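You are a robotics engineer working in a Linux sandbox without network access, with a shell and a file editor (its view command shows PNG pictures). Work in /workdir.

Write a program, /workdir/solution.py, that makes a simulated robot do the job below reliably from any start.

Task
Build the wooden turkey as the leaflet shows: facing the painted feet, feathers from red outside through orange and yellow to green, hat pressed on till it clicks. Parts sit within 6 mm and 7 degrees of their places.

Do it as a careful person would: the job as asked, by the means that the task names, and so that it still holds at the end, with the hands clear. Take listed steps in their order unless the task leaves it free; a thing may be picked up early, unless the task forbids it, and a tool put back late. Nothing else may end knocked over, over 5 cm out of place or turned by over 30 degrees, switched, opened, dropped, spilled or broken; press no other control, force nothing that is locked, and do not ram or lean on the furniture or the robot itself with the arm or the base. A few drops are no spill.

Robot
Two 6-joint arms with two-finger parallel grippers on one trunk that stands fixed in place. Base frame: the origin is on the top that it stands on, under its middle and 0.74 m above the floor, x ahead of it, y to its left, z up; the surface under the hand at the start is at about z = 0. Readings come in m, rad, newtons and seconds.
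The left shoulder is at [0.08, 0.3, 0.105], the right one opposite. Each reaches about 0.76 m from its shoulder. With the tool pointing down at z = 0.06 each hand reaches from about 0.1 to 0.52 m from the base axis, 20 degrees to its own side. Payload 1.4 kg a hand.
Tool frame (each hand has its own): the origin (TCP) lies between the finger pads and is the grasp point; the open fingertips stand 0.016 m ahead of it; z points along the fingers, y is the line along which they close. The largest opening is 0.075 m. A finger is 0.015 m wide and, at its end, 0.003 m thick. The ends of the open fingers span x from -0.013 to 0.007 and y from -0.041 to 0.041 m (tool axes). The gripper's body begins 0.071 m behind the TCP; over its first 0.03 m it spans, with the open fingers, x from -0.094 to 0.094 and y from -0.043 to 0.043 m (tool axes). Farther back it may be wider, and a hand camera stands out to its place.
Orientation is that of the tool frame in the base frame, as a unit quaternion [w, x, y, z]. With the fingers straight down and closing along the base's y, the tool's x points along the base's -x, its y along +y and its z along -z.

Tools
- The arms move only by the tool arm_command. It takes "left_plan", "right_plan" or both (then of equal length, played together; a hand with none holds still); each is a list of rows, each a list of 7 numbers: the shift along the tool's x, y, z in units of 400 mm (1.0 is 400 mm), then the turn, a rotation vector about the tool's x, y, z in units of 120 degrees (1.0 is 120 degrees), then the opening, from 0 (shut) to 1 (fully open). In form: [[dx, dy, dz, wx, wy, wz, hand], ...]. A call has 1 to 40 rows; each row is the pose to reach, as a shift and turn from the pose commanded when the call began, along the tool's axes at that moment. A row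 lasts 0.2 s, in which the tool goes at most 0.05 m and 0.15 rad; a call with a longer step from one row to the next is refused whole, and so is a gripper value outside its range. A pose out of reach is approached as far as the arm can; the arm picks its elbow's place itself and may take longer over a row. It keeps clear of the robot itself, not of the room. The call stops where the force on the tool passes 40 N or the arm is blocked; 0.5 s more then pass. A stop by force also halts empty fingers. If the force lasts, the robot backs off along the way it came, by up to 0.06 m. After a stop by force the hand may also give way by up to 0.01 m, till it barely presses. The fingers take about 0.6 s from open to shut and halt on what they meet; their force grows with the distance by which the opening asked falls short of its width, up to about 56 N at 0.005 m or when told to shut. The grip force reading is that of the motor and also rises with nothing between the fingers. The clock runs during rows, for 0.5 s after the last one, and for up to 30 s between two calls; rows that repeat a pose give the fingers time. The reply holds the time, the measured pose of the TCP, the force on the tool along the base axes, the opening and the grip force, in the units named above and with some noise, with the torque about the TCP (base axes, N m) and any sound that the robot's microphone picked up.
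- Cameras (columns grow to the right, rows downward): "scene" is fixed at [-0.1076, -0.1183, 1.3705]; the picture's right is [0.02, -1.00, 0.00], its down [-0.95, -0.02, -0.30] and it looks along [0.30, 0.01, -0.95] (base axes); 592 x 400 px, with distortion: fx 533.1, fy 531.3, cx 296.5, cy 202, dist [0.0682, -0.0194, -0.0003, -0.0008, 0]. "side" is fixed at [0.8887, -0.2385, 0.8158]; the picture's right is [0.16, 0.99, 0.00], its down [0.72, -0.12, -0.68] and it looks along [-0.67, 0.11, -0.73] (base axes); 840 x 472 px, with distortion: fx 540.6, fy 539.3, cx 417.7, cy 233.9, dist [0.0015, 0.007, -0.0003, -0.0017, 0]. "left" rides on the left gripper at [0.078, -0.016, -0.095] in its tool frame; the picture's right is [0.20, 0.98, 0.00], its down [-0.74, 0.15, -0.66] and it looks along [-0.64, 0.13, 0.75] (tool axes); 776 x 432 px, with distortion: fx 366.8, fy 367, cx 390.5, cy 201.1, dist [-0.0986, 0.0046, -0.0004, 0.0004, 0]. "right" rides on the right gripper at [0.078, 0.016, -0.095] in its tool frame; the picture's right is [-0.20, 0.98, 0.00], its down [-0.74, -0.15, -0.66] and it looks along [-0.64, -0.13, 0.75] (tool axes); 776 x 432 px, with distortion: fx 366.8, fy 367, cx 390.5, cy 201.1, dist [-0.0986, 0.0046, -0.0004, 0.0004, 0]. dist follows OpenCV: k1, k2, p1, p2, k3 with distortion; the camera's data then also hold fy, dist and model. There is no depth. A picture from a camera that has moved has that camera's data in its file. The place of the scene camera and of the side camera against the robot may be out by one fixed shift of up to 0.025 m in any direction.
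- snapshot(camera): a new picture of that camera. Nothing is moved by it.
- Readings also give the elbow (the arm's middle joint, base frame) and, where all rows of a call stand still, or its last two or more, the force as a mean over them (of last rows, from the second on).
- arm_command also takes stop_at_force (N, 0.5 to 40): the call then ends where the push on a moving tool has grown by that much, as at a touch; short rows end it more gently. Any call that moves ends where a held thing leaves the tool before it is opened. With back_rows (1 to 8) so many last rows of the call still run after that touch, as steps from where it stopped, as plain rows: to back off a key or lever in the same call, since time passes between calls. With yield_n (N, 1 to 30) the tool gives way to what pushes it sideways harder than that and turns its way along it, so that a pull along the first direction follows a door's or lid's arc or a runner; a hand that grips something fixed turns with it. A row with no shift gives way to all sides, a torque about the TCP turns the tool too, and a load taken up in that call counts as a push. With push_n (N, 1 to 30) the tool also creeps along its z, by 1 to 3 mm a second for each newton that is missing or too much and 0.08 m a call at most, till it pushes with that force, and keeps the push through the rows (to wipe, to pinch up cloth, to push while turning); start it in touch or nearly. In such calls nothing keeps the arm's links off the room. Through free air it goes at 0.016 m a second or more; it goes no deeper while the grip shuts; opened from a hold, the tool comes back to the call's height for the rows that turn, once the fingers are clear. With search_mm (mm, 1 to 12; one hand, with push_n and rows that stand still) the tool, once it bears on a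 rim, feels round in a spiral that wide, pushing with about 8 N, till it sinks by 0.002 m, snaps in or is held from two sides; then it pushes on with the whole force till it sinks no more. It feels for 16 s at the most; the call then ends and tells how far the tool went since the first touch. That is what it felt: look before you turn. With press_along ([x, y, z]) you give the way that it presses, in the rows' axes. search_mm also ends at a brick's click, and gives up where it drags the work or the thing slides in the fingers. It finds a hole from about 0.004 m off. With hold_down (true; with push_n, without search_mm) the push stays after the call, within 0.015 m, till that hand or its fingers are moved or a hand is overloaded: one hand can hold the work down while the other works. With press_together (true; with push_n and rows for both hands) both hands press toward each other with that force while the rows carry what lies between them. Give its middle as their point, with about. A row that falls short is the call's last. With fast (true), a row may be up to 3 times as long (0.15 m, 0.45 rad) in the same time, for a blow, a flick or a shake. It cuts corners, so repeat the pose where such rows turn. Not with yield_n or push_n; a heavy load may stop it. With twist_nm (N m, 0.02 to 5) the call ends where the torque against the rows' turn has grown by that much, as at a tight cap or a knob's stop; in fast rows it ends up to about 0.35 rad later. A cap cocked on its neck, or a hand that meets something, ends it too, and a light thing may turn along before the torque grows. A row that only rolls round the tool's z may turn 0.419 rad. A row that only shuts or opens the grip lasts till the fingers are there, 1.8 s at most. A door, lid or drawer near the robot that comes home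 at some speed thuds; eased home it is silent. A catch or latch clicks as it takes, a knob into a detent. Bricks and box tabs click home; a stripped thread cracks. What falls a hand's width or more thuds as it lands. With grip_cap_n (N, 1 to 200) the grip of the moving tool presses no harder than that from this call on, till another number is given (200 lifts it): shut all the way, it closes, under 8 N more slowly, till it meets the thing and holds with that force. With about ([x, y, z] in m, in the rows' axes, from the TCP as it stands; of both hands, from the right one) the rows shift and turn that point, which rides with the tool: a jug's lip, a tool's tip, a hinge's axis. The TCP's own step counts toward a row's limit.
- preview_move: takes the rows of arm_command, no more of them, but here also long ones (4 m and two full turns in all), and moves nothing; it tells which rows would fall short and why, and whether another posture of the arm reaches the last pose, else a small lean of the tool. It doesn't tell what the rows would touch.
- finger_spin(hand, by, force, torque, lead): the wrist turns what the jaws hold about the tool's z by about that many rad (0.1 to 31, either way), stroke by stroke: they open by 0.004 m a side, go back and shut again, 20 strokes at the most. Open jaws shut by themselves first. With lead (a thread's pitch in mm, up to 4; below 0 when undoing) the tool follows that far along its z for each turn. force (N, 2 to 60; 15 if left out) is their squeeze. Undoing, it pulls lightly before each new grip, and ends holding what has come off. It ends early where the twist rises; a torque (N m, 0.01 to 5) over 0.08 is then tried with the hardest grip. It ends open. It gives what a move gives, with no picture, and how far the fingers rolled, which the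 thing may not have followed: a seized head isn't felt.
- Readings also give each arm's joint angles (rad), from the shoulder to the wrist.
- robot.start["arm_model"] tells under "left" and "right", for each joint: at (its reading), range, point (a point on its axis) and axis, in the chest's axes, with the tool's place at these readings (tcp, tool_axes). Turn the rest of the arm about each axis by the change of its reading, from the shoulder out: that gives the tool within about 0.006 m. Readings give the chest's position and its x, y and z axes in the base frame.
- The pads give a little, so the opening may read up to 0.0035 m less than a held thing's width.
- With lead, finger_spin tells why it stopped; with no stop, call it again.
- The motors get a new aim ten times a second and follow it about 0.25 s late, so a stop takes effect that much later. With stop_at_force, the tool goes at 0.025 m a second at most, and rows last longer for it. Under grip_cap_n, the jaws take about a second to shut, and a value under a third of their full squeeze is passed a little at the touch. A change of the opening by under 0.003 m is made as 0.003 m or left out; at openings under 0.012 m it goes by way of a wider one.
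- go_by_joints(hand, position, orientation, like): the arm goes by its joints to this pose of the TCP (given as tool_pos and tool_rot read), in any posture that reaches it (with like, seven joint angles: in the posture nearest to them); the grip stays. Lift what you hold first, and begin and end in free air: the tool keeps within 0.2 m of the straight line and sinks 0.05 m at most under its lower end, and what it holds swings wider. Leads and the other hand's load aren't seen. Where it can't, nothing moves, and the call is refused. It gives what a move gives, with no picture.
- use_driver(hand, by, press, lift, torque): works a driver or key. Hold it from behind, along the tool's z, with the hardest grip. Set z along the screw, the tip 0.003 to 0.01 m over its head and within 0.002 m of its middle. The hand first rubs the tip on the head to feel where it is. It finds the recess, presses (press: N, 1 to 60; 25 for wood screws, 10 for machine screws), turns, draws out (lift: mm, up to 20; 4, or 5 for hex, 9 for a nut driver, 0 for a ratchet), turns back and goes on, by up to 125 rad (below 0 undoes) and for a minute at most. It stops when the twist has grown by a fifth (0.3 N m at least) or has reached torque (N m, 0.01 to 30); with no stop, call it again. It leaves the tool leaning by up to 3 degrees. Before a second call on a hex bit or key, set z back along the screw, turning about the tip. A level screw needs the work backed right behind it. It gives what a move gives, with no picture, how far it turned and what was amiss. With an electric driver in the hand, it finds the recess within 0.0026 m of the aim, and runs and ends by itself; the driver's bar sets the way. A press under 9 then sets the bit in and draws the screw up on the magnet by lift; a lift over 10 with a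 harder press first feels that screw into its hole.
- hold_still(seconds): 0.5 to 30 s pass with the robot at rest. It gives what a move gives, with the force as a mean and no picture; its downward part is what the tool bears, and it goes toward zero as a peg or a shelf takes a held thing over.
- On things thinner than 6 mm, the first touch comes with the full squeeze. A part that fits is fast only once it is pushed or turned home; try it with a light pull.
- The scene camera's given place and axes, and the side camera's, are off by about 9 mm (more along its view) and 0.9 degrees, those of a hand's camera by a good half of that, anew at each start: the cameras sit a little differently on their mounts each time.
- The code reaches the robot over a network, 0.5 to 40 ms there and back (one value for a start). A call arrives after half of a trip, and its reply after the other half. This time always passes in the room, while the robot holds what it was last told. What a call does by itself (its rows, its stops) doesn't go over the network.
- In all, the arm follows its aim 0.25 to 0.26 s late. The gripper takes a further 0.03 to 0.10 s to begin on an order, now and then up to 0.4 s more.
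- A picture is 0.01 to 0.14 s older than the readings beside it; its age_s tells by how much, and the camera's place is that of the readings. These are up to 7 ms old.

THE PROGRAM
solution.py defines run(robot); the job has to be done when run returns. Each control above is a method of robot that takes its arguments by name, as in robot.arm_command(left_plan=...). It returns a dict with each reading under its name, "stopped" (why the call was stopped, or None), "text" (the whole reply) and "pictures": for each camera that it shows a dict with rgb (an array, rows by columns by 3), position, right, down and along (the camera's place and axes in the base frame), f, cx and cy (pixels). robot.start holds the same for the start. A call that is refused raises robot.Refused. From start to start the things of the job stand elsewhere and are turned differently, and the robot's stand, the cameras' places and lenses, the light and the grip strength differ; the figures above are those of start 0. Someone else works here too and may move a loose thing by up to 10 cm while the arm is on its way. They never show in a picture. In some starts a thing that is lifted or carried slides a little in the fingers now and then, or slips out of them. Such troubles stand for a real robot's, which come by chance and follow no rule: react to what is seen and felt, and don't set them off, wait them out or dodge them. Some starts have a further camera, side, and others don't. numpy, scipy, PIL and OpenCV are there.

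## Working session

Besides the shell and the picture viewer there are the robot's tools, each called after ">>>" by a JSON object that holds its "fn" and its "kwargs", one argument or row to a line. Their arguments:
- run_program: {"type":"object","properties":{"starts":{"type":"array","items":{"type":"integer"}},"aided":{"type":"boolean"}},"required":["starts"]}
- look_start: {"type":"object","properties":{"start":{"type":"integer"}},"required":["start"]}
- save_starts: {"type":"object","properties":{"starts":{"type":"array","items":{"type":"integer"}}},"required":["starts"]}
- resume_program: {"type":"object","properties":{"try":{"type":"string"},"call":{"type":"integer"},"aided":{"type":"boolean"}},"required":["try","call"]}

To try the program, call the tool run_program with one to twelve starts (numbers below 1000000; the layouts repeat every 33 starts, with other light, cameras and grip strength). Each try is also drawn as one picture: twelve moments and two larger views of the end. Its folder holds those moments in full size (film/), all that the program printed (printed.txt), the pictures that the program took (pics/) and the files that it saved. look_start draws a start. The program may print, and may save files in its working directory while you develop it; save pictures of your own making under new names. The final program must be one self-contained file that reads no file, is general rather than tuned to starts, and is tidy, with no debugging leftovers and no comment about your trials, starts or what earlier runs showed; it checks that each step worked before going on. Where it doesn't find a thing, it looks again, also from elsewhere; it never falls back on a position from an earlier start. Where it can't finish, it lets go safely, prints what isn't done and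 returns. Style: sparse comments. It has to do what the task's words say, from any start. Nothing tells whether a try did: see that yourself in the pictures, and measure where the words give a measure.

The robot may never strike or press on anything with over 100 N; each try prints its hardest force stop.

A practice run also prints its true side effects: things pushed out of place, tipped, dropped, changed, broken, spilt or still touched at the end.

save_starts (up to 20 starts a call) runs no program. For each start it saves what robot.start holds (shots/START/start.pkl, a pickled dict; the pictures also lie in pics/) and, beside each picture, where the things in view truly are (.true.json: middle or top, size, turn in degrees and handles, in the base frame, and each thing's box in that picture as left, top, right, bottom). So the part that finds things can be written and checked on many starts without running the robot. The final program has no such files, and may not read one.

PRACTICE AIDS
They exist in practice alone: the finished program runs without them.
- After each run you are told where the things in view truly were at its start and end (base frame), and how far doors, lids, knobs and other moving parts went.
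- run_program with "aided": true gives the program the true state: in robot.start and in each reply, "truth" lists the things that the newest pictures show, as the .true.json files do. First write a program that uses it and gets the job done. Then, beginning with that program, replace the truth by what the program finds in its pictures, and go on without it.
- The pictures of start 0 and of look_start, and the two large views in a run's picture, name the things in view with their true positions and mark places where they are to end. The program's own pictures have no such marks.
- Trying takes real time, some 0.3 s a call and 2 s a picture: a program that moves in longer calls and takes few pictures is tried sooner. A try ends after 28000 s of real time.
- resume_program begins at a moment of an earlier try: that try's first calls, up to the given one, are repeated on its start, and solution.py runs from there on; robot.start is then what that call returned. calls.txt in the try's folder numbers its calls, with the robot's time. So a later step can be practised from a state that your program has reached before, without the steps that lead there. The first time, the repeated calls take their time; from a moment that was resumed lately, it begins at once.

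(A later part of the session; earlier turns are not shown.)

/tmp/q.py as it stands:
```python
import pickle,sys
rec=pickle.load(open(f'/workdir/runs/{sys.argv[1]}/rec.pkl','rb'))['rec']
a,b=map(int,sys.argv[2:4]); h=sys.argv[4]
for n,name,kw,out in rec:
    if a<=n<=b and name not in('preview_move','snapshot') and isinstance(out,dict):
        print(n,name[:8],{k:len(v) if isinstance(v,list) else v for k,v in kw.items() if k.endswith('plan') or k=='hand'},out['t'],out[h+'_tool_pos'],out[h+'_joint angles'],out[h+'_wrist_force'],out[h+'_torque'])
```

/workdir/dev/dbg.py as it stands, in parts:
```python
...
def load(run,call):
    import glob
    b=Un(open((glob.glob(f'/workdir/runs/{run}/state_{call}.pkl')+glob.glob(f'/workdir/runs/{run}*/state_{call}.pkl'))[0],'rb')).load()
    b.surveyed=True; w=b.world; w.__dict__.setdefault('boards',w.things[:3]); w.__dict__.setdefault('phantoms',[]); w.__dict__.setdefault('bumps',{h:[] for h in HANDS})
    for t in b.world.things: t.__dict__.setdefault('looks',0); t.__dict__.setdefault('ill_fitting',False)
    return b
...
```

```bash
cd /workdir; python3 /tmp/q.py 048_start118 676 692 left; grep -v "fingers [lr]" runs/048_start118/log.txt | sed -n '/tip call 670/,/=== step 9/p' | grep -v "look" | cut -c1-120 | awk 'NR<14 || /MISHAP|> /'; grep -h RESYNC runs/048_start1[23]*/log.txt; python3 - <<'E'
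import pickle
S=pickle.load(open('/workdir/runs/048_start118/rec.pkl','rb'))
print([j['range'] for j in S['start']['arm_model']['left']['joints']] if 'joints' in S['start']['arm_model']['left'] else S['start']['arm_model']['left'])
for n,name,kw,out in S['rec']:
    if n in (683,684): print([l for l in out['text'].split('\n') if 'allow' in l or 'row' in l])
E
```

```text
676 arm_comm {'left_plan': 40} 796.3 [0.0968, 0.0735, 0.2192] [0.881, -0.593, 0.0, 2.094, 1.286, 0.59, -1.981] [-0.4, 1.1, 4.9] [0.03, -0.06, 0.08]
678 arm_comm {'left_plan': 21} 801.1 [0.0936, 0.0717, 0.2183] [0.902, -0.6, 0.0, 2.103, 1.265, 0.593, -1.953] [-0.8, 3.9, 1.4] [0.07, 0.02, 0.01]
680 arm_comm {'left_plan': 5} 802.6 [0.092, 0.0766, 0.2289] [0.892, -0.606, 0.0, 2.061, 1.318, 0.593, -1.963] [-0.7, -1.0, -1.2] [-0.01, -0.03, -0.01]
684 arm_comm {'left_plan': 15} 806.9 [0.1005, 0.0801, 0.2174] [0.859, -0.567, 0.0, 2.061, 1.358, 0.611, -1.99] [0.9, 0.3, -0.3] [0.08, 0.11, 0.1]
685 go_by_jo {'hand': 'left'} 807.6 [0.1009, 0.08, 0.2176] [0.857, -0.567, 0.0, 2.061, 1.354, 0.609, -1.984] [0.7, -0.2, 1.0] [0.03, 0.0, 0.0]
687 arm_comm {'left_plan': 14} 811.0 [0.1009, 0.0807, 0.2183] [0.853, -0.562, 0.0, 2.054, 1.368, 0.609, -1.991] [-0.7, 0.2, 1.3] [0.08, 0.15, 0.05]
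688 go_by_jo {'hand': 'left'} 811.8 [0.1012, 0.0806, 0.2184] [0.852, -0.564, 0.0, 2.054, 1.365, 0.609, -1.986] [-0.5, 0.2, -0.8] [0.02, -0.01, 0.01]
690 arm_comm {'left_plan': 14} 815.1 [0.0995, 0.0787, 0.2186] [0.867, -0.56, 0.0, 2.054, 1.358, 0.613, -1.99] [-0.4, 0.7, 1.6] [0.06, 0.11, 0.03]
691 go_by_jo {'hand': 'left'} 815.9 [0.0999, 0.0786, 0.2188] [0.866, -0.562, 0.0, 2.054, 1.356, 0.611, -1.986] [-0.5, 0.2, -0.5] [0.03, 0.02, 0.02]
    tip call 670 [ 0.4  6.2 -1.1] rot [0.8 0.1 0.2] sd [1.  0.7 0.4] F [1.4, 2.9, 6.2]
    tip call 674 [-0.1  8.8 -1.1] rot [ 1.5 -0.   0.5] sd [1.1 0.8 0.5] F [-0.4, 2.4, 0.1]
    tip call 678 [-2.6  7.2 -1.6] rot [1.4 0.6 0.5] sd [1.2 0.9 0.5] F [-0.8, 3.9, 1.4]
    tip call 682 [-3.3 11.1 10.8] rot [1.1 0.7 1.6] sd [0.3 0.2 0.2] F [-0.7, -1.0, -1.2]
  RESYNC left call 684 [ -4.   -5.9   5.6  -6.3   1.5 -77.5]
    tip call 684 [8.8 0.2 2.6] rot [ 0.1 -2.8  2.9] sd [0.8 0.6 0.4] F [0.9, 0.3, -0.3]
  RESYNC left call 687 [  1.6  -1.3  -1.5   3.7   3.3 -76.7]
    tip call 687 [ 9.1 -0.4  3.7] rot [ 0.1 -3.1  3.2] sd [0.9 0.7 0.4] F [-0.7, 0.2, 1.3]
  RESYNC left call 690 [ -5.9   0.3  -2.1  -6.4  -0.7 -77.2]
    tip call 690 [ 7.  -0.3  2.8] rot [ 0.  -2.7  2.7] sd [1.  0.7 0.4] F [-0.4, 0.7, 1.6]
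  RESYNC left call 693 [ -3.1  -3.4  -1.7   3.7   1.3 -77.6]
    tip call 693 [9.4 0.4 4. ] rot [ 0.1 -3.1  3. ] sd [1.  0.8 0.4] F [0.1, -0.5, 1.2]
  RESYNC left call 696 [ -2.6  -3.2  -1.9   2.    0.9 -79.1]
!!! MISHAP call 729 the orange does not go in
 > recover call 729 []
 > measure_in_hand call 732 
  RESYNC right call 125 [35.2 -1.   4.4  7.4 45.1 14. ]
  RESYNC right call 396 [ -3.1   3.4  46.  -39.2 -10.1  -0.8]
  RESYNC right call 286 [-10.4  12.8 -10.1  49.7  11.3 -70.9]
  RESYNC right call 256 [  2.3  -1.2  47.  -29.7   0.8  -1.5]
  RESYNC right call 291 [  4.1  -7.7  11.3 -44.1  11.6  41.5]
  RESYNC left call 463 [ -4.9  -4.3  22.1 -42.4  -6.5 -25.3]
{'at': [-0.92834, 0.04381, 0.0, 1.78617, 1.32558, 1.58232, -0.91892], 'range': [[-2.58309, 3.01942], [-1.53589, 2.05949], [0.0, 0.0], [0.03491, 3.05433], [-1.53589, 1.53589], [0.03491, 3.10669], [-2.05949, 2.05949]], 'point': [[0.06, 0.3, -0.0409], [0.072, 0.316, 0.0], [0.072, 0.316, 0.0], [0.0789, 0.3252, 0.2638], [0.2301, 0.5271, 0.259], [0.2531, 0.558, 0.1844], [0.2288, 0.5262, 0.1497]], 'axis': [[0.0, 0.0, -1.0], [-0.8006, 0.5992, 0.0], [0.0, 0.0, 0.0], [-0.8006, 0.5992, 0.0], [-0.8006, 0.5992, 0.0], [0.5992, 0.8005, -0.0139], [0.0175, 0.0043, 0.9998]], 'slides': [False, False, False, False, False, False, False], 'tcp': [0.1825, 0.5252, 0.0195], 'tool_axes': [[-0.9998, -0.0093, 0.0175], [-0.0094, 0.9999, -0.0041], [-0.0175, -0.0043, -0.9998]]}
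['every row is in reach']
["left joints allow a turn about the tool's z of: [0.0, -4.538]"]
```

```bash
cd /workdir; ls; ls src; wc -l src/*; cat src/a_base.py; cat dev/build; cat dev/stub
```

```text
dev
fallback_043.py
fallback_048.py
log.txt
pics
runs
shots
solution.py
src
start0
HEAD.txt
__pycache__
a_base.py
b_shapes.py
c_kit.py
d_vision.py
e_world.py
f_find.py
g_space.py
h_plan.py
i_pilot.py
j_seek.py
k_job.py
      6 src/HEAD.txt
      0 src/__pycache__
    206 src/a_base.py
    167 src/b_shapes.py
    230 src/c_kit.py
    294 src/d_vision.py
    373 src/e_world.py
    203 src/f_find.py
    158 src/g_space.py
    329 src/h_plan.py
    258 src/i_pilot.py
     88 src/j_seek.py
    489 src/k_job.py
   2801 total
import functools
import heapq
import itertools
import math
import re

import cv2
import numpy as np
from scipy.optimize import linear_sum_assignment
from scipy.spatial import ConvexHull
from scipy.spatial.transform import Rotation

X, Y, Z = np.eye(3)
HANDS = ("left", "right")
rad = math.radians


# ---------------------------------------------------------------- rigid motions

def unit(v):
    v = np.asarray(v, float)
    return v / (np.linalg.norm(v, axis=-1, keepdims=True) + 1e-12)


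def rot(w):
    return cv2.Rodrigues(np.asarray(w, float))[0]


def rotvec(R):
    return Rotation.from_matrix(R).as_rotvec()


def pose(p=(0, 0, 0), R=None):
    T = np.eye(4)
    T[:3, 3] = p
    if R is not None:
        T[:3, :3] = R
    return T


def turn(axis, angle):
    return pose(R=rot(np.asarray(axis) * angle))


def inv(T):
    out = np.zeros_like(T)
    Rt = np.swapaxes(T[..., :3, :3], -1, -2)
    out[..., :3, :3] = Rt
    out[..., :3, 3] = -(Rt @ T[..., :3, 3:])[..., 0]
    out[..., 3, 3] = 1
    return out


def apply(T, p):
    return np.asarray(p) @ T[:3, :3].T + T[:3, 3]


def step(v):
    """Pose from a shift and a rotation vector."""
    return pose(v[:3], rot(v[3:]))


def unstep(T):
    return np.concatenate([T[:3, 3], rotvec(T[:3, :3])])


def gap(A, B):
    """Distance and angle between two poses."""
    c = (np.trace(A[:3, :3].T @ B[:3, :3]) - 1) / 2
    return float(np.linalg.norm(A[:3, 3] - B[:3, 3])), math.acos(min(1.0, max(-1.0, c)))


def blend(A, B, s):
    d = rotvec(A[:3, :3].T @ B[:3, :3])
    return pose(A[:3, 3] + s * (B[:3, 3] - A[:3, 3]), A[:3, :3] @ rot(d * s))


def shifted(T, d):
    out = T.copy()
    out[..., :3, 3] += d
    return out


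def frame(p, z, y):
    """Pose at p with the given z axis and its y axis as near to y as can be."""
    z = unit(z)
    x = unit(np.cross(y, z))
    return pose(p, np.column_stack([x, np.cross(z, x), z]))


def skew(v):
    S = np.zeros(v.shape[:-1] + (3, 3))
    S[..., 0, 1], S[..., 0, 2], S[..., 1, 2] = -v[..., 2], v[..., 1], -v[..., 0]
    return S - np.swapaxes(S, -1, -2)


def adjoint(T):
    """Turns a step in the axes of T into a step in the axes that T is given in."""
    A = np.zeros((6, 6))
    A[:3, :3] = A[3:, 3:] = T[:3, :3]
    A[:3, 3:] = skew(T[:3, 3]) @ T[:3, :3]
    return A


def root(S):
    sizes, axes = np.linalg.eigh(S)
    return axes * np.sqrt(np.maximum(sizes, 1e-14))


def spread(mm, degrees):
    """Covariance of a step, from its deviations along and about the three axes."""
    return np.diag(np.concatenate([np.ones(3) * mm / 1000, np.radians(np.ones(3) * degrees)]) ** 2)


# ---------------------------------------------------------------- arm kinematics

FOOT = {"left": np.array([0.06, 0.3, 0.105]), "right": np.array([0.06, -0.3, 0.105])}
LINKS = np.array([[0, 0, 0], [0.02, 0, 0], [0, 0, 0.264], [-0.06, 0, 0.245], [0, 0, 0.074], [0, 0, 0]])
AXES = (2, 1, 1, 1, 0, 2)
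TCP = np.array([0.044, 0, 0.1663])
FOREARM = math.hypot(0.06, 0.245)
CRANK = math.atan2(0.06, 0.245)
Q_LOW = np.array([-2.55, -1.535, 0.035, -1.535, -1.535, -2.059])
Q_HIGH = np.array([2.55, 2.059, 3.054, 1.535, 1.535, 2.059])
Q_SIGN = {"left": np.array([-1, 1, 1, 1, -1, -1]), "right": np.ones(6)}
Q_ZERO = np.array([0, 0, 0, 0, math.pi / 2, 0])
CAMERA_AT = {"left": np.array([0.078, -0.016, -0.095]), "right": np.array([0.078, 0.016, -0.095])}
MASSES = ((1, (0, 0, 0.13), 1.3), (2, (-0.055, 0, 0.125), 0.9), (3, (-0.04, 0, 0.06), 0.45),
          (4, (0, 0, 0.03), 0.38), (5, (0.005, 0, 0.09), 0.6))
STIFFNESS = np.array([80, 80, 80, 10, 10, 10])
OPENING = 0.075


def other_hand(hand):
    return HANDS[hand == "left"]


def joints_of(hand, reading):
    return (np.delete(np.asarray(reading, float), 2) - Q_ZERO) * Q_SIGN[hand]


def link_frames(hand, q):
    """Frames of the six links and the tool, for joint angles of shape (..., 6)."""
    q = np.asarray(q, float)
    out = np.zeros(q.shape[:-1] + (7, 4, 4))
    T = np.broadcast_to(pose(FOOT[hand]), q.shape[:-1] + (4, 4))
    for i, a in enumerate(AXES):
        L = np.zeros(q.shape[:-1] + (4, 4))
        b, c = (a + 1) % 3, (a + 2) % 3
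        co, si = np.cos(q[..., i]), np.sin(q[..., i])
        L[..., a, a] = L[..., 3, 3] = 1
        L[..., b, b] = L[..., c, c] = co
        L[..., c, b], L[..., b, c] = si, -si
        L[..., :3, 3] = LINKS[i]
        T = T @ L
        out[..., i, :, :] = T
    out[..., 6, :, :] = T @ pose(TCP)
    return out


def forward(hand, q):
    return link_frames(hand, q)[..., 6, :, :]


def inverse(hand, T):
    """Joint angles for tool poses (..., 4, 4), and their room to the joints' ends (below 0: out of reach)."""
    R = T[..., :3, :3]
    w = T[..., :3, 3] - R @ TCP - FOOT[hand]
    q0 = np.arctan2(w[..., 1], w[..., 0])
    c, s = np.cos(q0), np.sin(q0)
    zr, zn = R[..., 0, 2] * c + R[..., 1, 2] * s, -R[..., 0, 2] * s + R[..., 1, 2] * c
    pitch = np.arctan2(zr, R[..., 2, 2])
    pitch = np.where(pitch < -1.0, pitch + 2 * math.pi, pitch)
    q4 = -np.arcsin(np.clip(zn, -1, 1))
    across = np.stack([np.cos(pitch) * c, np.cos(pitch) * s, -np.sin(pitch)], -1)
    q5 = np.arctan2(-(R[..., :, 1] * across).sum(-1), (R[..., :, 0] * across).sum(-1))
    r = np.hypot(w[..., 0], w[..., 1]) - LINKS[1, 0] - LINKS[4, 2] * np.sin(pitch)
    h = w[..., 2] - LINKS[4, 2] * np.cos(pitch)
    upper = LINKS[2, 2]
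    ce = (r * r + h * h - upper ** 2 - FOREARM ** 2) / (2 * upper * FOREARM)
    bend = np.arccos(np.clip(ce, -1, 1))
    q1 = np.arctan2(r, h) - np.arctan2(FOREARM * np.sin(bend), upper + FOREARM * np.cos(bend))
    q2 = bend + CRANK
    q = np.stack([q0, q1, q2, pitch - q1 - q2, q4, q5], -1)
    room = np.minimum(q - Q_LOW, Q_HIGH - q).min(-1)
    room = np.minimum(room, np.where(ce > 1, 1 - ce - 0.2, 0.5 * (bend - 0.4)))
    return q, np.minimum(room, 4 * (np.hypot(w[..., 0], w[..., 1]) - 0.04))


def joint_twists(frames):
    """The step of the tool, in base axes, per radian of each joint (6 x 6)."""
    axes = frames[range(6), :3, AXES]
    return np.hstack([np.cross(frames[:6, :3, 3], axes), axes]).T


def joint_loads(frames, point, force):
    """The torques about the joints of a force at a point."""
    axes = np.stack([frames[..., i, :3, a] for i, a in enumerate(AXES)], -2)
    return (axes * np.cross(point - frames[..., :6, :3, 3], force)).sum(-1)


def gravity_torques(frames, load=0.0):
    torques = np.zeros(6)
    for link, point, mass in MASSES + ((6, (0, 0, 0), load),):
        torques[:link + 1] += joint_loads(frames, apply(frames[link], point), -9.81 * mass * Z)[:link + 1]
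    return torques
#!/usr/bin/env python3
"""build [out]: concatenate src/*.py into one file"""
import glob,re,sys
out=sys.argv[1] if len(sys.argv)>1 else '/workdir/solution.py'
head=open('/workdir/src/HEAD.txt').read()
parts=[]
for f in sorted(glob.glob('/workdir/src/[a-z]_*.py')):
    s=open(f).read()
    s=re.sub(r'^from [a-z]_\w+ import \*\n','',s,flags=re.M).strip('\n')
    parts.append(s)
text=head+parts[0]
for p in parts[1:]:
    text+='\n\n\n'+p
open(out,'w').write(text+'\n')
print(out,text.count('\n')+1,'lines')
#!/bin/bash
# stub "args"
cat > /workdir/solution.py <<EOF
import os,sys; os.environ['OMP_NUM_THREADS']=os.environ['OPENBLAS_NUM_THREADS']='1'; sys.path.insert(0,'/workdir/dev')
from dbg import *
cv2.setNumThreads(1)
def run(robot): whole(robot${1:+,$1})
EOFwc: src/__pycache__: Is a directory
```

```bash
cd /workdir; cat src/i_pilot.py; grep -n "Q_LOW\|Q_HIGH" src/*.py; python3 - <<'E'
import pickle,glob
for f in sorted(glob.glob('shots/*/start.pkl'))[:1]:
    s=pickle.load(open(f,'rb'))
    for h in ('left','right'):
        print(h,[(j.get('at'),j.get('range')) for j in s['arm_model'][h]['joints']] if isinstance(s['arm_model'][h],dict) and 'joints' in s['arm_model'][h] else s['arm_model'][h])
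E
```

```text
from h_plan import *

# ---------------------------------------------------------------- moving and looking

LEAD = np.outer([-1, 1], [6.5, 3, 3, 12, 12, 10]) / 1000
FRICTION_PER_TORQUE = np.array([0, 2.1, 2.8, 4, 6, 0]) / 1000


class Mishap(Exception):
    """A step did not work and has to be planned anew."""


class NoWay(Mishap):
    """No free path was found; nothing has been touched."""


class Blocked(Mishap):
    """The arm or the hand has run into something."""


class Barred(Mishap):
    """The robot would not go through a pose."""

    def __init__(self, hand, T):
        super().__init__(f"the {hand} arm cannot follow the way planned")
        self.angles = inverse(hand, T)[0]


class Pilot:
    """Moves the arms and keeps the world up to date."""

    def __init__(self, robot):
        self.robot, self.world = robot, World(robot.start)
        self.arms, self.reply = self.world.arms, robot.start
        self.aim, self.seen, self.clicked = dict.fromkeys(HANDS), {}, False
        self.grip = {hand: min(1.0, arm.width / OPENING) for hand, arm in self.arms.items()}
        self.lead = {hand: LEAD.copy() for hand in HANDS}

    def look(self, camera, only=None):
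        view = self.world.view_of(camera, self.robot.snapshot(camera=camera)["pictures"][camera])
        self.seen = self.world.observe(view, only)
        return view

    def sees(self, thing, cameras):
        """True where one of the cameras sees the thing, False where it is missed, None where they cannot tell."""
        results = []
        for camera in cameras:
            self.look(camera)
            results.append(self.seen[thing])
        return any(results) or (False if False in results else None)

    def took(self, reply):
        self.reply = reply
        self.clicked |= bool(re.search(r"heard:.*(snap|click)", reply["text"]))
        self.world.take_readings(reply)

    def know_aim(self, hand):
        """Rows count from the commanded pose, which a stop changes for both hands."""
        if self.aim[hand] is None:
            self.relax(hand)

    def relax(self, hand):
        """Command the pose that the hand has, so that it stops pressing on whatever it touches."""
        T = forward(hand, self.arms[hand].q)
        try:
            self.took(self.robot.go_by_joints(hand=hand, position=T[:3, 3].tolist(),
                                              orientation=np.roll(Rotation.from_matrix(T[:3, :3]).as_quat(), 1).tolist()))
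        except self.robot.Refused:
            if self.aim[hand] is not None:
                return self.send(hand, self.paced(hand, between(inverse(hand, self.aim[hand])[0], self.arms[hand].q), 0.01))
        self.aim[hand] = T

    def send(self, hand, poses):
        """Command these poses, one a row. Raises Mishap where the robot cannot follow them or is stopped."""
        while len(poses):
            count = next((i for i, T in enumerate(poses[:40]) if gap(self.aim[hand], T)[1] > 2.8), 40)
            steps = np.array([unstep(inv(self.aim[hand]) @ T) for T in poses[:count]]) / ([0.4] * 3 + [rad(120)] * 3)
            rows = {hand + "_plan": [row + [self.grip[hand]] for row in steps.tolist()]}
            short = re.search(r"fall short: row (\d+)", self.robot.preview_move(**rows)["text"])
            if short:
                raise Barred(hand, poses[min(int(short[1]), count) - 1])
            self.took(self.robot.arm_command(**rows))
            self.aim[hand], poses = poses[:count][-1], poses[count:]
            if self.reply["stopped"] or "out of reach" in self.reply["text"]:
                self.aim, why = dict.fromkeys(HANDS), self.reply["stopped"] or "out of reach"
                raise (Blocked if re.search("blocked|force", why) else Mishap)(f"the {hand} arm was stopped: {why}")
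            for arm in self.arms.values():
                if arm.emptied():
                    raise Mishap(f"the {arm.held.name} has slipped out of the fingers")

    def commands(self, hand, Q):
        """Joint commands for a run of true angles, ahead of them by each joint's friction and the load's pull."""
        arm = self.arms[hand]
        load = arm.held.kind.mass if arm.held else 0
        way, anchor, run, out = np.zeros(6), arm.angles(), np.zeros(6), []
        for q, following, frames in zip(Q, np.vstack([Q[1:], Q[-1:]]), link_frames(hand, Q)):
            change = np.where(np.abs(following - anchor) > 0.0015, following - anchor, 0)
            run = np.where(change * way < 0, change, run + change)
            way, anchor = np.sign(run), anchor + change
            lead = np.where(way == 0, self.lead[hand].mean(0), self.lead[hand][(way > 0).astype(int), range(6)])
            torque = gravity_torques(frames, load)
            lead += way * FRICTION_PER_TORQUE * np.abs(torque)
            reading = q - arm.bend(torque) - arm.slack_after(way, torque)
            out.append(reading + lead - (torque - gravity_torques(frames)) / STIFFNESS)
        return np.clip(out, Q_LOW + 0.003, Q_HIGH - 0.003), reading, run

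    def paced(self, hand, commands, pace):
        """Poses along a run of joint commands, at most pace apart."""
        poses = forward(hand, np.concatenate([np.linspace(a, b, 6)[1:] for a, b in zip(
            [inverse(hand, self.aim[hand])[0], *commands], commands)]))
        out, last = [], self.aim[hand]
        for T, following in zip(poses, poses[1:]):
            distance, angle = gap(last, following)
            if distance > pace or angle > min(0.14, 4.5 * pace):
                out.append(last := T)
        return out + [poses[-1]]

    def follow(self, hand, legs, pace, touching=False):
        """Go along runs of true joint angles, pausing between them. In free air, learn the friction from how far they trail."""
        self.know_aim(hand)
        arm, begin = self.arms[hand], self.aim[hand]
        commands, expected, run = self.commands(hand, np.concatenate(legs))
        poses = []
        for leg in np.split(commands, np.cumsum([len(leg) for leg in legs])[:-1]):
            poses += self.paced(hand, leg, pace)
            poses.append(poses[-1])
            self.aim[hand] = poses[-1]
        self.aim[hand] = begin
        if touching:
            return self.send(hand, poses)
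        try:
            self.send(hand, poses)
            if gap(arm.pose(), arm.frames(legs[-1][-1])[6])[0] > 0.026:
                raise Blocked(f"the {hand} arm is held up")
        except Blocked:
            self.retrace(hand, commands)
            raise
        trail = np.where((commands[-1] > Q_LOW + 0.004) & (commands[-1] < Q_HIGH - 0.004), expected - arm.q, 0)
        if np.abs(trail).max() > 0.04:
            self.aim[hand] = None
        elif pace < 0.008:
            self.lead[hand] += 0.3 * np.clip(trail, -0.012, 0.012) * [run < 0, run > 0]
            self.lead[hand] = np.clip(self.lead[hand], LEAD - 0.01, LEAD + 0.01)

    def retrace(self, hand, commands):
        """Note where the arm met something, and go back along these joint commands till it is well short of there."""
        arm = self.arms[hand]
        self.world.bumps[hand].append(arm.angles())
        for thing in self.world.known():
            thing.misses += np.linalg.norm(thing.middle() - arm.pose()[:3, 3]) < 0.25 and not isinstance(thing.parent, Arm)
        distances = sweep(commands - arm.q)
        reached = distances.argmin()
        clear = max(np.flatnonzero(distances[:reached] > 0.05), default=0)
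        self.relax(hand)
        self.send(hand, self.paced(hand, np.vstack([between(arm.q, commands[reached]), commands[clear:reached][::-1]]), 0.02))

    def travel(self, hand, goal):
        """Go to true joint angles through free space."""
        barred = list(self.world.bumps[hand])
        for margin, growth in ((0.022, 0.12), (0.022, 0.06), (0.016, 0.06), (0.016, 0.03), (0.012, 0.015), (0.009, 0.005)):
            corners = Space(self.world, hand).path(goal, margin, growth, barred)
            try:
                if corners:
                    return self.follow(hand, [between(a, b, 0.008) for a, b in zip(corners, corners[1:])], 1.7 * margin)
            except Barred as refusal:
                barred.append(refusal.angles + self.arms[hand].errors[:6])
        raise NoWay(f"no free way for the {hand} arm")

    def visit(self, hand, goal):
        """Travel to a goal if there is one and a way to it."""
        try:
            if goal is not None:
                self.travel(hand, goal)
        except NoWay:
            return False
        return goal is not None

    def angles_for(self, hand, T, allowance=0.04):
        q, room = self.arms[hand].solve(T)
        if np.min(room) < -allowance:
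            raise Mishap(f"a pose is out of the {hand} arm's reach")
        return q

    def slide(self, hand, *goals, pace=0.01, touching=False, roughly=False):
        """Go through true poses in straight lines; roughly: as nearly as the joints allow."""
        poses = [self.arms[hand].pose()]
        for goal in goals:
            start = poses[-1]
            distance, angle = gap(start, goal)
            poses += [blend(start, goal, s) for s in np.linspace(0, 1, int(max(distance, 0.2 * angle) / 0.002) + 2)[1:]]
        self.follow(hand, [self.angles_for(hand, np.array(poses), 0.12 if roughly else 0.04)], pace, touching)

    def press(self, hand, line, force):
        """Push down the z axis of line, with each joint commanded ahead by just its share, so that nothing is levered aside."""
        arm = self.arms[hand]
        torques = joint_loads(arm.frames(), line[:3, 3], -force * line[:3, 2])
        goal = np.clip(arm.q + torques / STIFFNESS + self.lead[hand].mean(0), Q_LOW + 0.003, Q_HIGH - 0.003)
        self.know_aim(hand)
        poses = self.paced(hand, np.linspace(inverse(hand, self.aim[hand])[0], goal, 6)[1:], 0.006)
        self.send(hand, poses + poses[-1:] * 2)

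    def set_fingers(self, hand, width):
        self.know_aim(hand)
        grip = float(np.clip(width / OPENING, 0, 1))
        if abs(grip - self.grip[hand]) > 0.01:
            self.grip[hand] = grip
            self.send(hand, [self.aim[hand]] * 3)

    def ready_fingers(self, hand, width):
        """Set an empty hand's opening, first going clear if the fingers would come near anything."""
        if Space(self.world, hand).of_arm(self.arms[hand].angles()[None], width)[0] < 0.004:
            self.park(hand)
        self.set_fingers(hand, width)

    def park(self, hand, posture=PARKED):
        if sweep(self.arms[hand].angles() - posture) > 0.05:
            self.travel(hand, posture)

    def withdraw(self, hand):
        """Go to a waiting posture in which the gripper is well away from all things."""
        rests = Space(self.world, other_hand(hand)).rests
        things = [(SLAB, np.eye(4), 0)] + [(t.shape, t.pose(), 0) for t in self.world.known()]
        self.park(hand, rests[clearance(slackened(self.arms[hand].shapes(rests))[:8], things, 0.12).argmax()])

    def make_way(self, hand, *poses):
        """Put the other arm out of the way of this one, as it stands and as it will stand at these poses."""
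        space = Space(self.world, hand)
        apart = space.from_rests(np.array([space.arm.angles()] + [space.arm.solve(T)[0] for T in poses]), 0.07).min(1)
        self.park(space.other.hand, space.rests[np.argmax(apart - 0.01 * sweep(space.rests - space.other.angles()))])

    def viewpoint(self, hand, target, near, far, merit=None):
        """True joint angles from which the hand's camera sees a point, best by merit(sight lines), or None."""
        world, arm, rng, count = self.world, self.arms[hand], self.world.rng, 4000
        sight = unit(rng.normal(size=(count, 3)))
        sight[:, 2] = -np.abs(sight[:, 2])
        distance = rng.uniform(near, far, count)
        ray = unit(np.column_stack([rng.uniform(-0.35, 0.35, count), rng.uniform(-0.3, -0.12, count), np.ones(count)]))
        axes = []
        for z, y in ((sight, rng.normal(size=(count, 3))), (ray, Y)):
            x = unit(np.cross(y, z))
            axes.append(np.stack([x, np.cross(z, x), z], -1))
        C = np.tile(np.eye(4), (count, 1, 1))
        C[:, :3, :3], C[:, :3, 3] = axes[0] @ np.swapaxes(axes[1], 1, 2), target - sight * distance[:, None]
        Q, room = arm.solve(C @ inv(world.cameras[hand].local))
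        cost = distance / near + 0.7 * sweep(Q - arm.angles()) - (merit(sight) if merit else -sight[:, 2])
        usable = np.all([room > 0.1] + [sweep(Q - bump) > 0.2 for bump in world.bumps[hand]], 0)
        order = [k for k in np.argsort(cost) if usable[k]][:120]
        if not order:
            return None
        space = Space(world, hand)
        free = (space.at(Q[order]) > 0.022) & (space.from_other(Q[order], 0.07) > 0.06)
        solids = [(s, T) for s, T in world.scene(hand, C=np.eye(4)) if not any(s is own and np.allclose(T, U) for own, U in arm.shapes())]
        for k in np.array(order)[free]:
            to_camera = inv(C[k])
            P = apply(to_camera, target + np.vstack([np.eye(3), -np.eye(3)]) * 0.008)
            if (cast(P / P[:, 2:], [(s, to_camera @ T) for s, T in solids])[0] > P[:, 2] - 0.03).all():
                return Q[k]
        return None
src/a_base.py:123:Q_LOW = np.array([-2.55, -1.535, 0.035, -1.535, -1.535, -2.059])
src/a_base.py:124:Q_HIGH = np.array([2.55, 2.059, 3.054, 1.535, 1.535, 2.059])
src/a_base.py:185:    room = np.minimum(q - Q_LOW, Q_HIGH - q).min(-1)
src/e_world.py:158:        return q, np.minimum(room, np.minimum(reading - Q_LOW, Q_HIGH - reading).min(-1))
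src/g_space.py:95:        low, high = Q_LOW + np.maximum(offsets, 0) + 0.06, Q_HIGH + np.minimum(offsets, 0) - 0.06
src/h_plan.py:58:        room = np.minimum(room, np.minimum(pressed - Q_LOW, Q_HIGH - pressed).min(1) + 0.1)
src/i_pilot.py:105:        return np.clip(out, Q_LOW + 0.003, Q_HIGH - 0.003), reading, run
src/i_pilot.py:138:        trail = np.where((commands[-1] > Q_LOW + 0.004) & (commands[-1] < Q_HIGH - 0.004), expected - arm.q, 0)
src/i_pilot.py:197:        goal = np.clip(arm.q + torques / STIFFNESS + self.lead[hand].mean(0), Q_LOW + 0.003, Q_HIGH - 0.003)
left {'at': [0.01065, 0.43529, 0.0, 1.28875, 1.42122, 1.56015, 0.01414], 'range': [[-2.58309, 3.01942], [-1.53589, 2.05949], [0.0, 0.0], [0.03491, 3.05433], [-1.53589, 1.53589], [0.03491, 3.10669], [-2.05949, 2.05949]], 'point': [[0.06, 0.3, -0.0409], [0.08, 0.2998, 0.0], [0.08, 0.2998, 0.0], [0.1913, 0.2986, 0.2394], [0.4426, 0.2959, 0.2613], [0.4818, 0.2955, 0.1872], [0.4422, 0.2956, 0.152]], 'axis': [[0.0, 0.0, -1.0], [0.0106, 0.9999, 0.0], [0.0, 0.0, 0.0], [0.0106, 0.9999, 0.0], [0.0106, 0.9999, 0.0], [0.9999, -0.0106, -0.0036], [0.0037, 0.0106, 0.9999]], 'slides': [False, False, False, False, False, False, False], 'tcp': [0.3977, 0.294, 0.0212], 'tool_axes': [[-1.0, -0.0034, 0.0038], [-0.0035, 0.9999, -0.0105], [-0.0037, -0.0106, -0.9999]]}
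right {'at': [0.01134, 0.43284, 0.0, 1.35961, 1.35158, 1.56067, 0.01449], 'range': [[-2.58309, 3.01942], [-1.53589, 2.05949], [0.0, 0.0], [0.03491, 3.05433], [-1.53589, 1.53589], [0.03491, 3.10669], [-2.05949, 2.05949]], 'point': [[0.06, -0.3, -0.0409], [0.08, -0.2997, 0.0], [0.08, -0.2997, 0.0], [0.1907, -0.2985, 0.2397], [0.4429, -0.2956, 0.2443], [0.4822, -0.2952, 0.1702], [0.4426, -0.2953, 0.135]], 'axis': [[0.0, 0.0, 1.0], [-0.0113, 0.9999, 0.0], [0.0, 0.0, 0.0], [-0.0113, 0.9999, 0.0], [-0.0113, 0.9999, 0.0], [-0.9999, -0.0113, 0.0025], [-0.0026, 0.01, -0.9999]], 'slides': [False, False, False, False, False, False, False], 'tcp': [0.3983, -0.2939, 0.0042], 'tool_axes': [[-1.0, 0.0032, 0.0027], [0.0032, 0.9999, 0.01], [-0.0026, 0.01, -0.9999]]}
```

```bash
cd /workdir; cat /tmp/q.py; python3 /tmp/q.py 048_start118 680 695 left; cat dev/dbg.py
```

```text
import pickle,sys
rec=pickle.load(open(f'/workdir/runs/{sys.argv[1]}/rec.pkl','rb'))['rec']
a,b=map(int,sys.argv[2:4]); h=sys.argv[4]
for n,name,kw,out in rec:
    if a<=n<=b and name not in('preview_move','snapshot') and isinstance(out,dict):
        print(n,name[:8],{k:len(v) if isinstance(v,list) else v for k,v in kw.items() if k.endswith('plan') or k=='hand'},out['t'],out[h+'_tool_pos'],out[h+'_joint angles'],out[h+'_wrist_force'],out[h+'_torque'])
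680 arm_comm {'left_plan': 5} 802.6 [0.092, 0.0766, 0.2289] [0.892, -0.606, 0.0, 2.061, 1.318, 0.593, -1.963] [-0.7, -1.0, -1.2] [-0.01, -0.03, -0.01]
684 arm_comm {'left_plan': 15} 806.9 [0.1005, 0.0801, 0.2174] [0.859, -0.567, 0.0, 2.061, 1.358, 0.611, -1.99] [0.9, 0.3, -0.3] [0.08, 0.11, 0.1]
685 go_by_jo {'hand': 'left'} 807.6 [0.1009, 0.08, 0.2176] [0.857, -0.567, 0.0, 2.061, 1.354, 0.609, -1.984] [0.7, -0.2, 1.0] [0.03, 0.0, 0.0]
687 arm_comm {'left_plan': 14} 811.0 [0.1009, 0.0807, 0.2183] [0.853, -0.562, 0.0, 2.054, 1.368, 0.609, -1.991] [-0.7, 0.2, 1.3] [0.08, 0.15, 0.05]
688 go_by_jo {'hand': 'left'} 811.8 [0.1012, 0.0806, 0.2184] [0.852, -0.564, 0.0, 2.054, 1.365, 0.609, -1.986] [-0.5, 0.2, -0.8] [0.02, -0.01, 0.01]
690 arm_comm {'left_plan': 14} 815.1 [0.0995, 0.0787, 0.2186] [0.867, -0.56, 0.0, 2.054, 1.358, 0.613, -1.99] [-0.4, 0.7, 1.6] [0.06, 0.11, 0.03]
691 go_by_jo {'hand': 'left'} 815.9 [0.0999, 0.0786, 0.2188] [0.866, -0.562, 0.0, 2.054, 1.356, 0.611, -1.986] [-0.5, 0.2, -0.5] [0.03, 0.02, 0.02]
693 arm_comm {'left_plan': 13} 819.1 [0.0997, 0.0808, 0.2185] [0.859, -0.564, 0.0, 2.054, 1.368, 0.611, -1.99] [0.1, -0.5, 1.2] [0.12, 0.14, 0.11]
694 go_by_jo {'hand': 'left'} 819.8 [0.1, 0.081, 0.2185] [0.859, -0.564, 0.0, 2.053, 1.368, 0.611, -1.984] [-0.3, 0.5, -0.3] [0.0, 0.01, 0.0]
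"""dev-only wrappers: logging, overlays, recording"""
import sys; sys.path.insert(0,'/workdir/src'); sys.path.insert(0,'/workdir/dev')
from k_job import *
import k_job,pickle,time,os,traceback,functools
from dv import overlay,compare,tname
np.set_printoptions(precision=1,suppress=True,linewidth=250)
LOG=open('log.txt','a')
def log(*a): print(*a,file=LOG,flush=True)
class Rob:
    def __init__(s,robot,n=0): s.r=robot; s.start=robot.start; s.Refused=robot.Refused; s.n=n; s.rec=[]; s.t0=time.time(); s.spent=0; s.truth=robot.start.get('truth')
    def __getattr__(s,name):
        f=getattr(s.r,name)
        def call(**kw):
            t=time.time(); s.n+=1
            try: out=f(**kw)
            except s.Refused as e: log('  REFUSED',s.n,name,str(e)[:400]); s.rec.append((s.n,name,kw,e.args)); raise
            s.spent+=time.time()-t
            if name=='preview_move':
                if 'every row' not in out['text']: log('  PREVIEW',out['text'][:300])
            elif name!='snapshot':
                extra=[l for l in out['text'].split('\n') if not l.startswith(('stops so far','left_','right_','chest','t:','left joints allow','right joints allow'))]
                if out['stopped'] or extra: log('  REPLY',s.n,out['stopped'],'|',' / '.join(extra)[:400])
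            rec=dict(out)
            if name=='snapshot': rec['pictures']={c:dict(p,rgb=cv2.imencode('.png',p['rgb'])[1]) for c,p in out['pictures'].items()}
            else: rec.pop('pictures',None)
            s.rec.append((s.n,name,kw,rec))
            if name=='snapshot' and out.get('truth'): s.truth=out['truth']
            return out
        return call
class Dbg(Builder):
    pics=True
    def look(s,camera,*a,**k):
        s.world.last={}
        old={t:(t.parent,t.local,t.found) for t in s.world.things}
        v=super().look(camera,*a,**k); n=s.robot.n
        for t,(p,T,f) in old.items():
            if f and p is t.parent and not isinstance(p,Thing) and t.name!='leaflet' and s.surveyed and strayed(T,t.local,t,4 if p else 6,6 if t.name!='hat' else 900): log(f'  SHIFT {n} {t.name} {"in hand" if p else "on table"}',(apply(t.local,t.shape.middle)-apply(T,t.shape.middle))*1000,f'{math.degrees(gap(T,t.local)[1]):.0f}deg')
        log(f'  look {n} {camera}',' '.join(f"{t.name}{'+' if r else '-' if r is False else '?'}{s.world.last[t]}" for t,r in s.seen.items() if s.world.last.get(t) and (not r or isinstance(t.parent,Arm) or s.world.last[t].count('(')>1 and int(s.world.last[t][1:].split('/')[0])<62)),f'[{sum(bool(r) for r in s.seen.values())} seen]')
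        if s.pics: cv2.imwrite(f'v{n:04d}_{camera}.jpg',overlay(s.world,v,1.5),[1,80])
        return v
    def carry_out(s,step):
        log(f'=== step {s.steps.index(step)} {step.name} call {s.robot.n} t={s.reply["t"]} real {time.time()-s.robot.t0:.0f}'); s.save(f'{s.robot.n}')
        try: return super().carry_out(step)
        except (Mishap,s.robot.Refused) as e: log('!!! MISHAP call',s.robot.n,e); raise
        except Exception: log(traceback.format_exc()); raise
    def recover(s,trouble=None):
        log(f' > recover call {s.robot.n}',[(t.name,t.misses,t.found) for t in s.world.things if t.misses or not t.found]); s.save(f'{s.robot.n}r')
        try: return super().recover(trouble)
        except (Mishap,s.robot.Refused) as e: log('!!! MISHAP in recover call',s.robot.n,e); raise
        except Exception: log(traceback.format_exc()); raise
    def save(s,tag):
        r=s.robot; s.robot=None; rep=s.reply; s.reply={k:v for k,v in rep.items() if k!='pictures'}
        pickle.dump(s,open(f'state_{tag}.pkl','wb'),protocol=5) if False else Pk(open(f'state_{tag}.pkl','wb')).dump(s); s.robot=r; s.reply=rep
REG={}
for n,k in KINDS.items():
    REG['k'+n]=k; REG['s'+n]=k.shape
IDS={id(v):k for k,v in REG.items()}
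class Pk(pickle.Pickler):
    def persistent_id(s,o): return IDS.get(id(o))
class Un(pickle.Unpickler):
    def persistent_load(s,k): return REG[k]
def hd(h): return f'{h.hand} at {h.grasp.pose[:3,3]*1000} z{(h.grasp.pose[:3,2]*10).round()} w{h.grasp.width*1000:.0f} open{h.opening*1000:.0f} cost{h.cost:.1f}'
def traced(name,fmt):
    f=getattr(Builder,name,None)
    if f is None: return
    def g(s,*a,**k):
        log(f' > {name} call {s.robot.n}',fmt(s,*a,**k)); return f(s,*a,**k)
    setattr(Dbg,name,g)
traced('pick',lambda s,t,h:f'{t.name} {t.middle()*1000} {hd(h)} {t.tints if t.name in FEATHERS else ""}')
traced('hand_over',lambda s,t,m:f'{t.name} to {hd(m.taker)} site {m.site[:3,3]*1000}')
traced('seat',lambda s,st,h:f'{st.name} {hd(h)}')
traced('hunt',lambda s,*a:str([t.name for t in s.world.things if not t.found]))
traced('confirm',lambda s,ts,*a,**k:str([t.name for t in ts]))
traced('press',lambda s,h,l,f:f'{f} F {s.reply.get(h+"_wrist_force")}')
for n in ('set_down','measure_in_hand','nudge','let_go','finish','overview','retrace'): traced(n,lambda s,*a,**k:'')
_tip=Seating.tip
def tip(s):
    o=_tip(s); b=s.builder; thing=s.thing
    R=(inv(s.step.pose())@thing.pose())[:3,:3]; R=min((R@t[:3,:3] for t in thing.kind.turns),key=lambda r:-np.trace(r))
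    log(f'    tip call {b.robot.n}',o*1000,'rot',np.degrees(rotvec(R)),'sd',np.sqrt(np.diag(s.tip_doubt()))*1000,'F',b.reply.get(s.hand+'_wrist_force'))
    return o
Seating.tip=tip
_ch=Seating.call_helper
def call_helper(s): log(f' > helper_view call {s.builder.robot.n}'); _ch(s)
Seating.call_helper=call_helper
_sr=Builder.set_right
def set_right(s,step):
    if step.part() and not s.done(step): log(f'!!! MISHAP set_right {step.name} call {s.robot.n} standout {step.part().standout()*1000:.1f}')
    _sr(s,step)
Dbg.set_right=set_right
def shortfall(s,hand,goal,axis):
    o=Builder.shortfall(s,hand,goal,axis); log(f'    shortfall call {s.robot.n} {o*1000:.1f} F',s.reply.get(hand+'_wrist_force')); return o
Dbg.shortfall=shortfall
_fit=World.fit
def fit(s,view,thing):
    f=_fit(s,view,thing)
    if not hasattr(s,'last'): s.last={}
    if f.size>=10: s.last[thing]=s.last.get(thing,'')+f'({f.support*100:.0f}/{f.painted*100:.0f},{f.size:.0f},s{f.stray:.0f},x{f.surprise:.0f})'
    return f
World.fit=fit
_find=Finder.find
def find(s,thing,*a,**k):
    old=thing.middle() if thing.found else None; r=_find(s,thing,*a,**k)
    if r and (old is not None or s.view.name in HANDS or getattr(s.world,'surveyed',0)): log(f'  FOUND {thing.name} in {s.view.name} at',thing.middle()*1000,'z',thing.pose()[:3,2],'in',getattr(thing.parent,'name',None),'was',None if old is None else old*1000)
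    return r
Finder.find=find
_cf=World.check_face
def check_face(s,view,head):
    v=head.face_votes; T=head.pose(); _cf(s,view,head)
    if gap(T,head.pose())[1]>1: log('    face FLIPPED')
    elif head.face_votes<v: log('    face vote AGAINST',head.face_votes)
World.check_face=check_face
_so=World.sort_feathers
def sort_feathers(s):
    n=[t.name for t in s.things]; _so(s)
    if n!=[t.name for t in s.things]: log('  RENAMED',[(a,t.name,t.found,t.tints) for a,t in zip(n,s.things) if a!=t.name])
World.sort_feathers=sort_feathers
def report(b,truth):
    out,W=compare(b.world,truth)
    log('missing',[t.name for t in b.world.things if not t.found],' '.join(f'{t.name}{e[0]}{e[1]:.1f},{e[2]:.1f}' for t,e in out.items() if np.abs(e[0]).max()>2.5 or abs(e[1])>3 or abs(e[2])>3))
def dump(b): pickle.dump(dict(start=b.robot.start,rec=b.robot.rec),open('rec.pkl','wb'))
def load(run,call):
    import glob
    b=Un(open((glob.glob(f'/workdir/runs/{run}/state_{call}.pkl')+glob.glob(f'/workdir/runs/{run}*/state_{call}.pkl'))[0],'rb')).load()
    b.surveyed=True; w=b.world; w.__dict__.setdefault('boards',w.things[:3]); w.__dict__.setdefault('phantoms',[]); w.__dict__.setdefault('bumps',{h:[] for h in HANDS})
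    for t in b.world.things: t.__dict__.setdefault('looks',0); t.__dict__.setdefault('ill_fitting',False)
    return b
def resume(robot,run,call):
    b=load(run,call); b.robot=Rob(robot,int(str(call).rstrip('r')))
    return b
_sf=World.see_fingers
def see_fingers(s,view,arm):
    before=inv(s.cameras[view.name].pose())@arm.pose(); f=_sf(s,view,arm)
    if f.size: log(f'    fingers {arm.hand} in {view.name} ({f.support*100:.0f}/{f.painted*100:.0f},{f.size:.0f},s{f.stray:.0f},x{f.surprise:.0f}) moved',unstep(inv(before)@inv(s.cameras[view.name].pose())@arm.pose())*1000)
    return f
World.see_fingers=see_fingers
def follow(s,hand,legs,pace,touching=False):
    arm=s.arms[hand]; todo=getattr(s,'drops',None)
    if todo and arm.held and pace>0.012 and s.steps.index(s.open_steps()[0]) in todo:
        todo.remove(s.steps.index(s.open_steps()[0])); Q=np.concatenate(legs); k=max(2,int(len(Q)*np.random.uniform(0,0.9)))
        Builder.follow(s,hand,[Q[:k]],pace); log(f'  DROPPING {arm.held.name} call {s.robot.n} at',arm.held.middle()*1000)
        s.set_fingers(hand,arm.width+0.03); s.send(hand,[s.aim[hand]]*2); s.set_fingers(hand,0)
    Builder.follow(s,hand,legs,pace,touching)
    if s.aim[hand] is None: log(f'  RESYNC {hand} call {s.robot.n}',(arm.angles()-legs[-1][-1])*1000)
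Dbg.follow=follow
def whole(robot,state=None,limit=None,drop=0):
    b=resume(robot,*state) if state else Dbg(Rob(robot))
    try:
        if not state:
            try: b.survey()
            except (Mishap,robot.Refused) as e: log('!!! MISHAP in survey',e)
            log('survey done; missing',[t.name for t in b.world.things if not t.found]); b.world.surveyed=1
        elif str(state[1]).endswith('r'):
            try: b.recover()
            except Mishap: pass
        if limit: b.steps=b.steps[:limit]
        b.drops={k for k in range(1,13) if np.random.rand()<drop}
        b.build()
        while drop and b.open_steps() and b.open_steps()[0].name not in('tail','body'):
            st=b.open_steps()[0]; log('!!! MISHAP GIVEN UP',st.name); print('GIVEN UP',st.name); b.steps.remove(st); b.drops=set(); b.build()
        b.finish()
    except Exception: log(traceback.format_exc())
    for s in b.steps:
        t=s.part()
        if t: log('END',s.name,f'{np.linalg.norm(t.middle()-apply(s.pose(),t.shape.middle))*1000:.1f}mm {math.degrees(min(gap(t.local@u,s.socket)[1] for u in t.kind.turns)):.1f}deg')
        else: log('END',s.name,'NOT DONE')
    for s in b.steps: s.__dict__.pop('part',None)
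    b.save(f'{b.robot.n}'); dump(b); log('time',round(time.time()-b.robot.t0),round(b.robot.spent),b.robot.n,b.reply['t'],'click',b.clicked)
def picture(run,call):
    import glob
    rec=pickle.load(open(glob.glob(f'/workdir/runs/{run}*/rec.pkl')[0],'rb'))['rec']
    n,name,kw,out=next(r for r in rec if r[0]==call); c=kw['camera']; p=out['pictures'][c]
    return c,dict(p,rgb=cv2.imdecode(p['rgb'],1))
```

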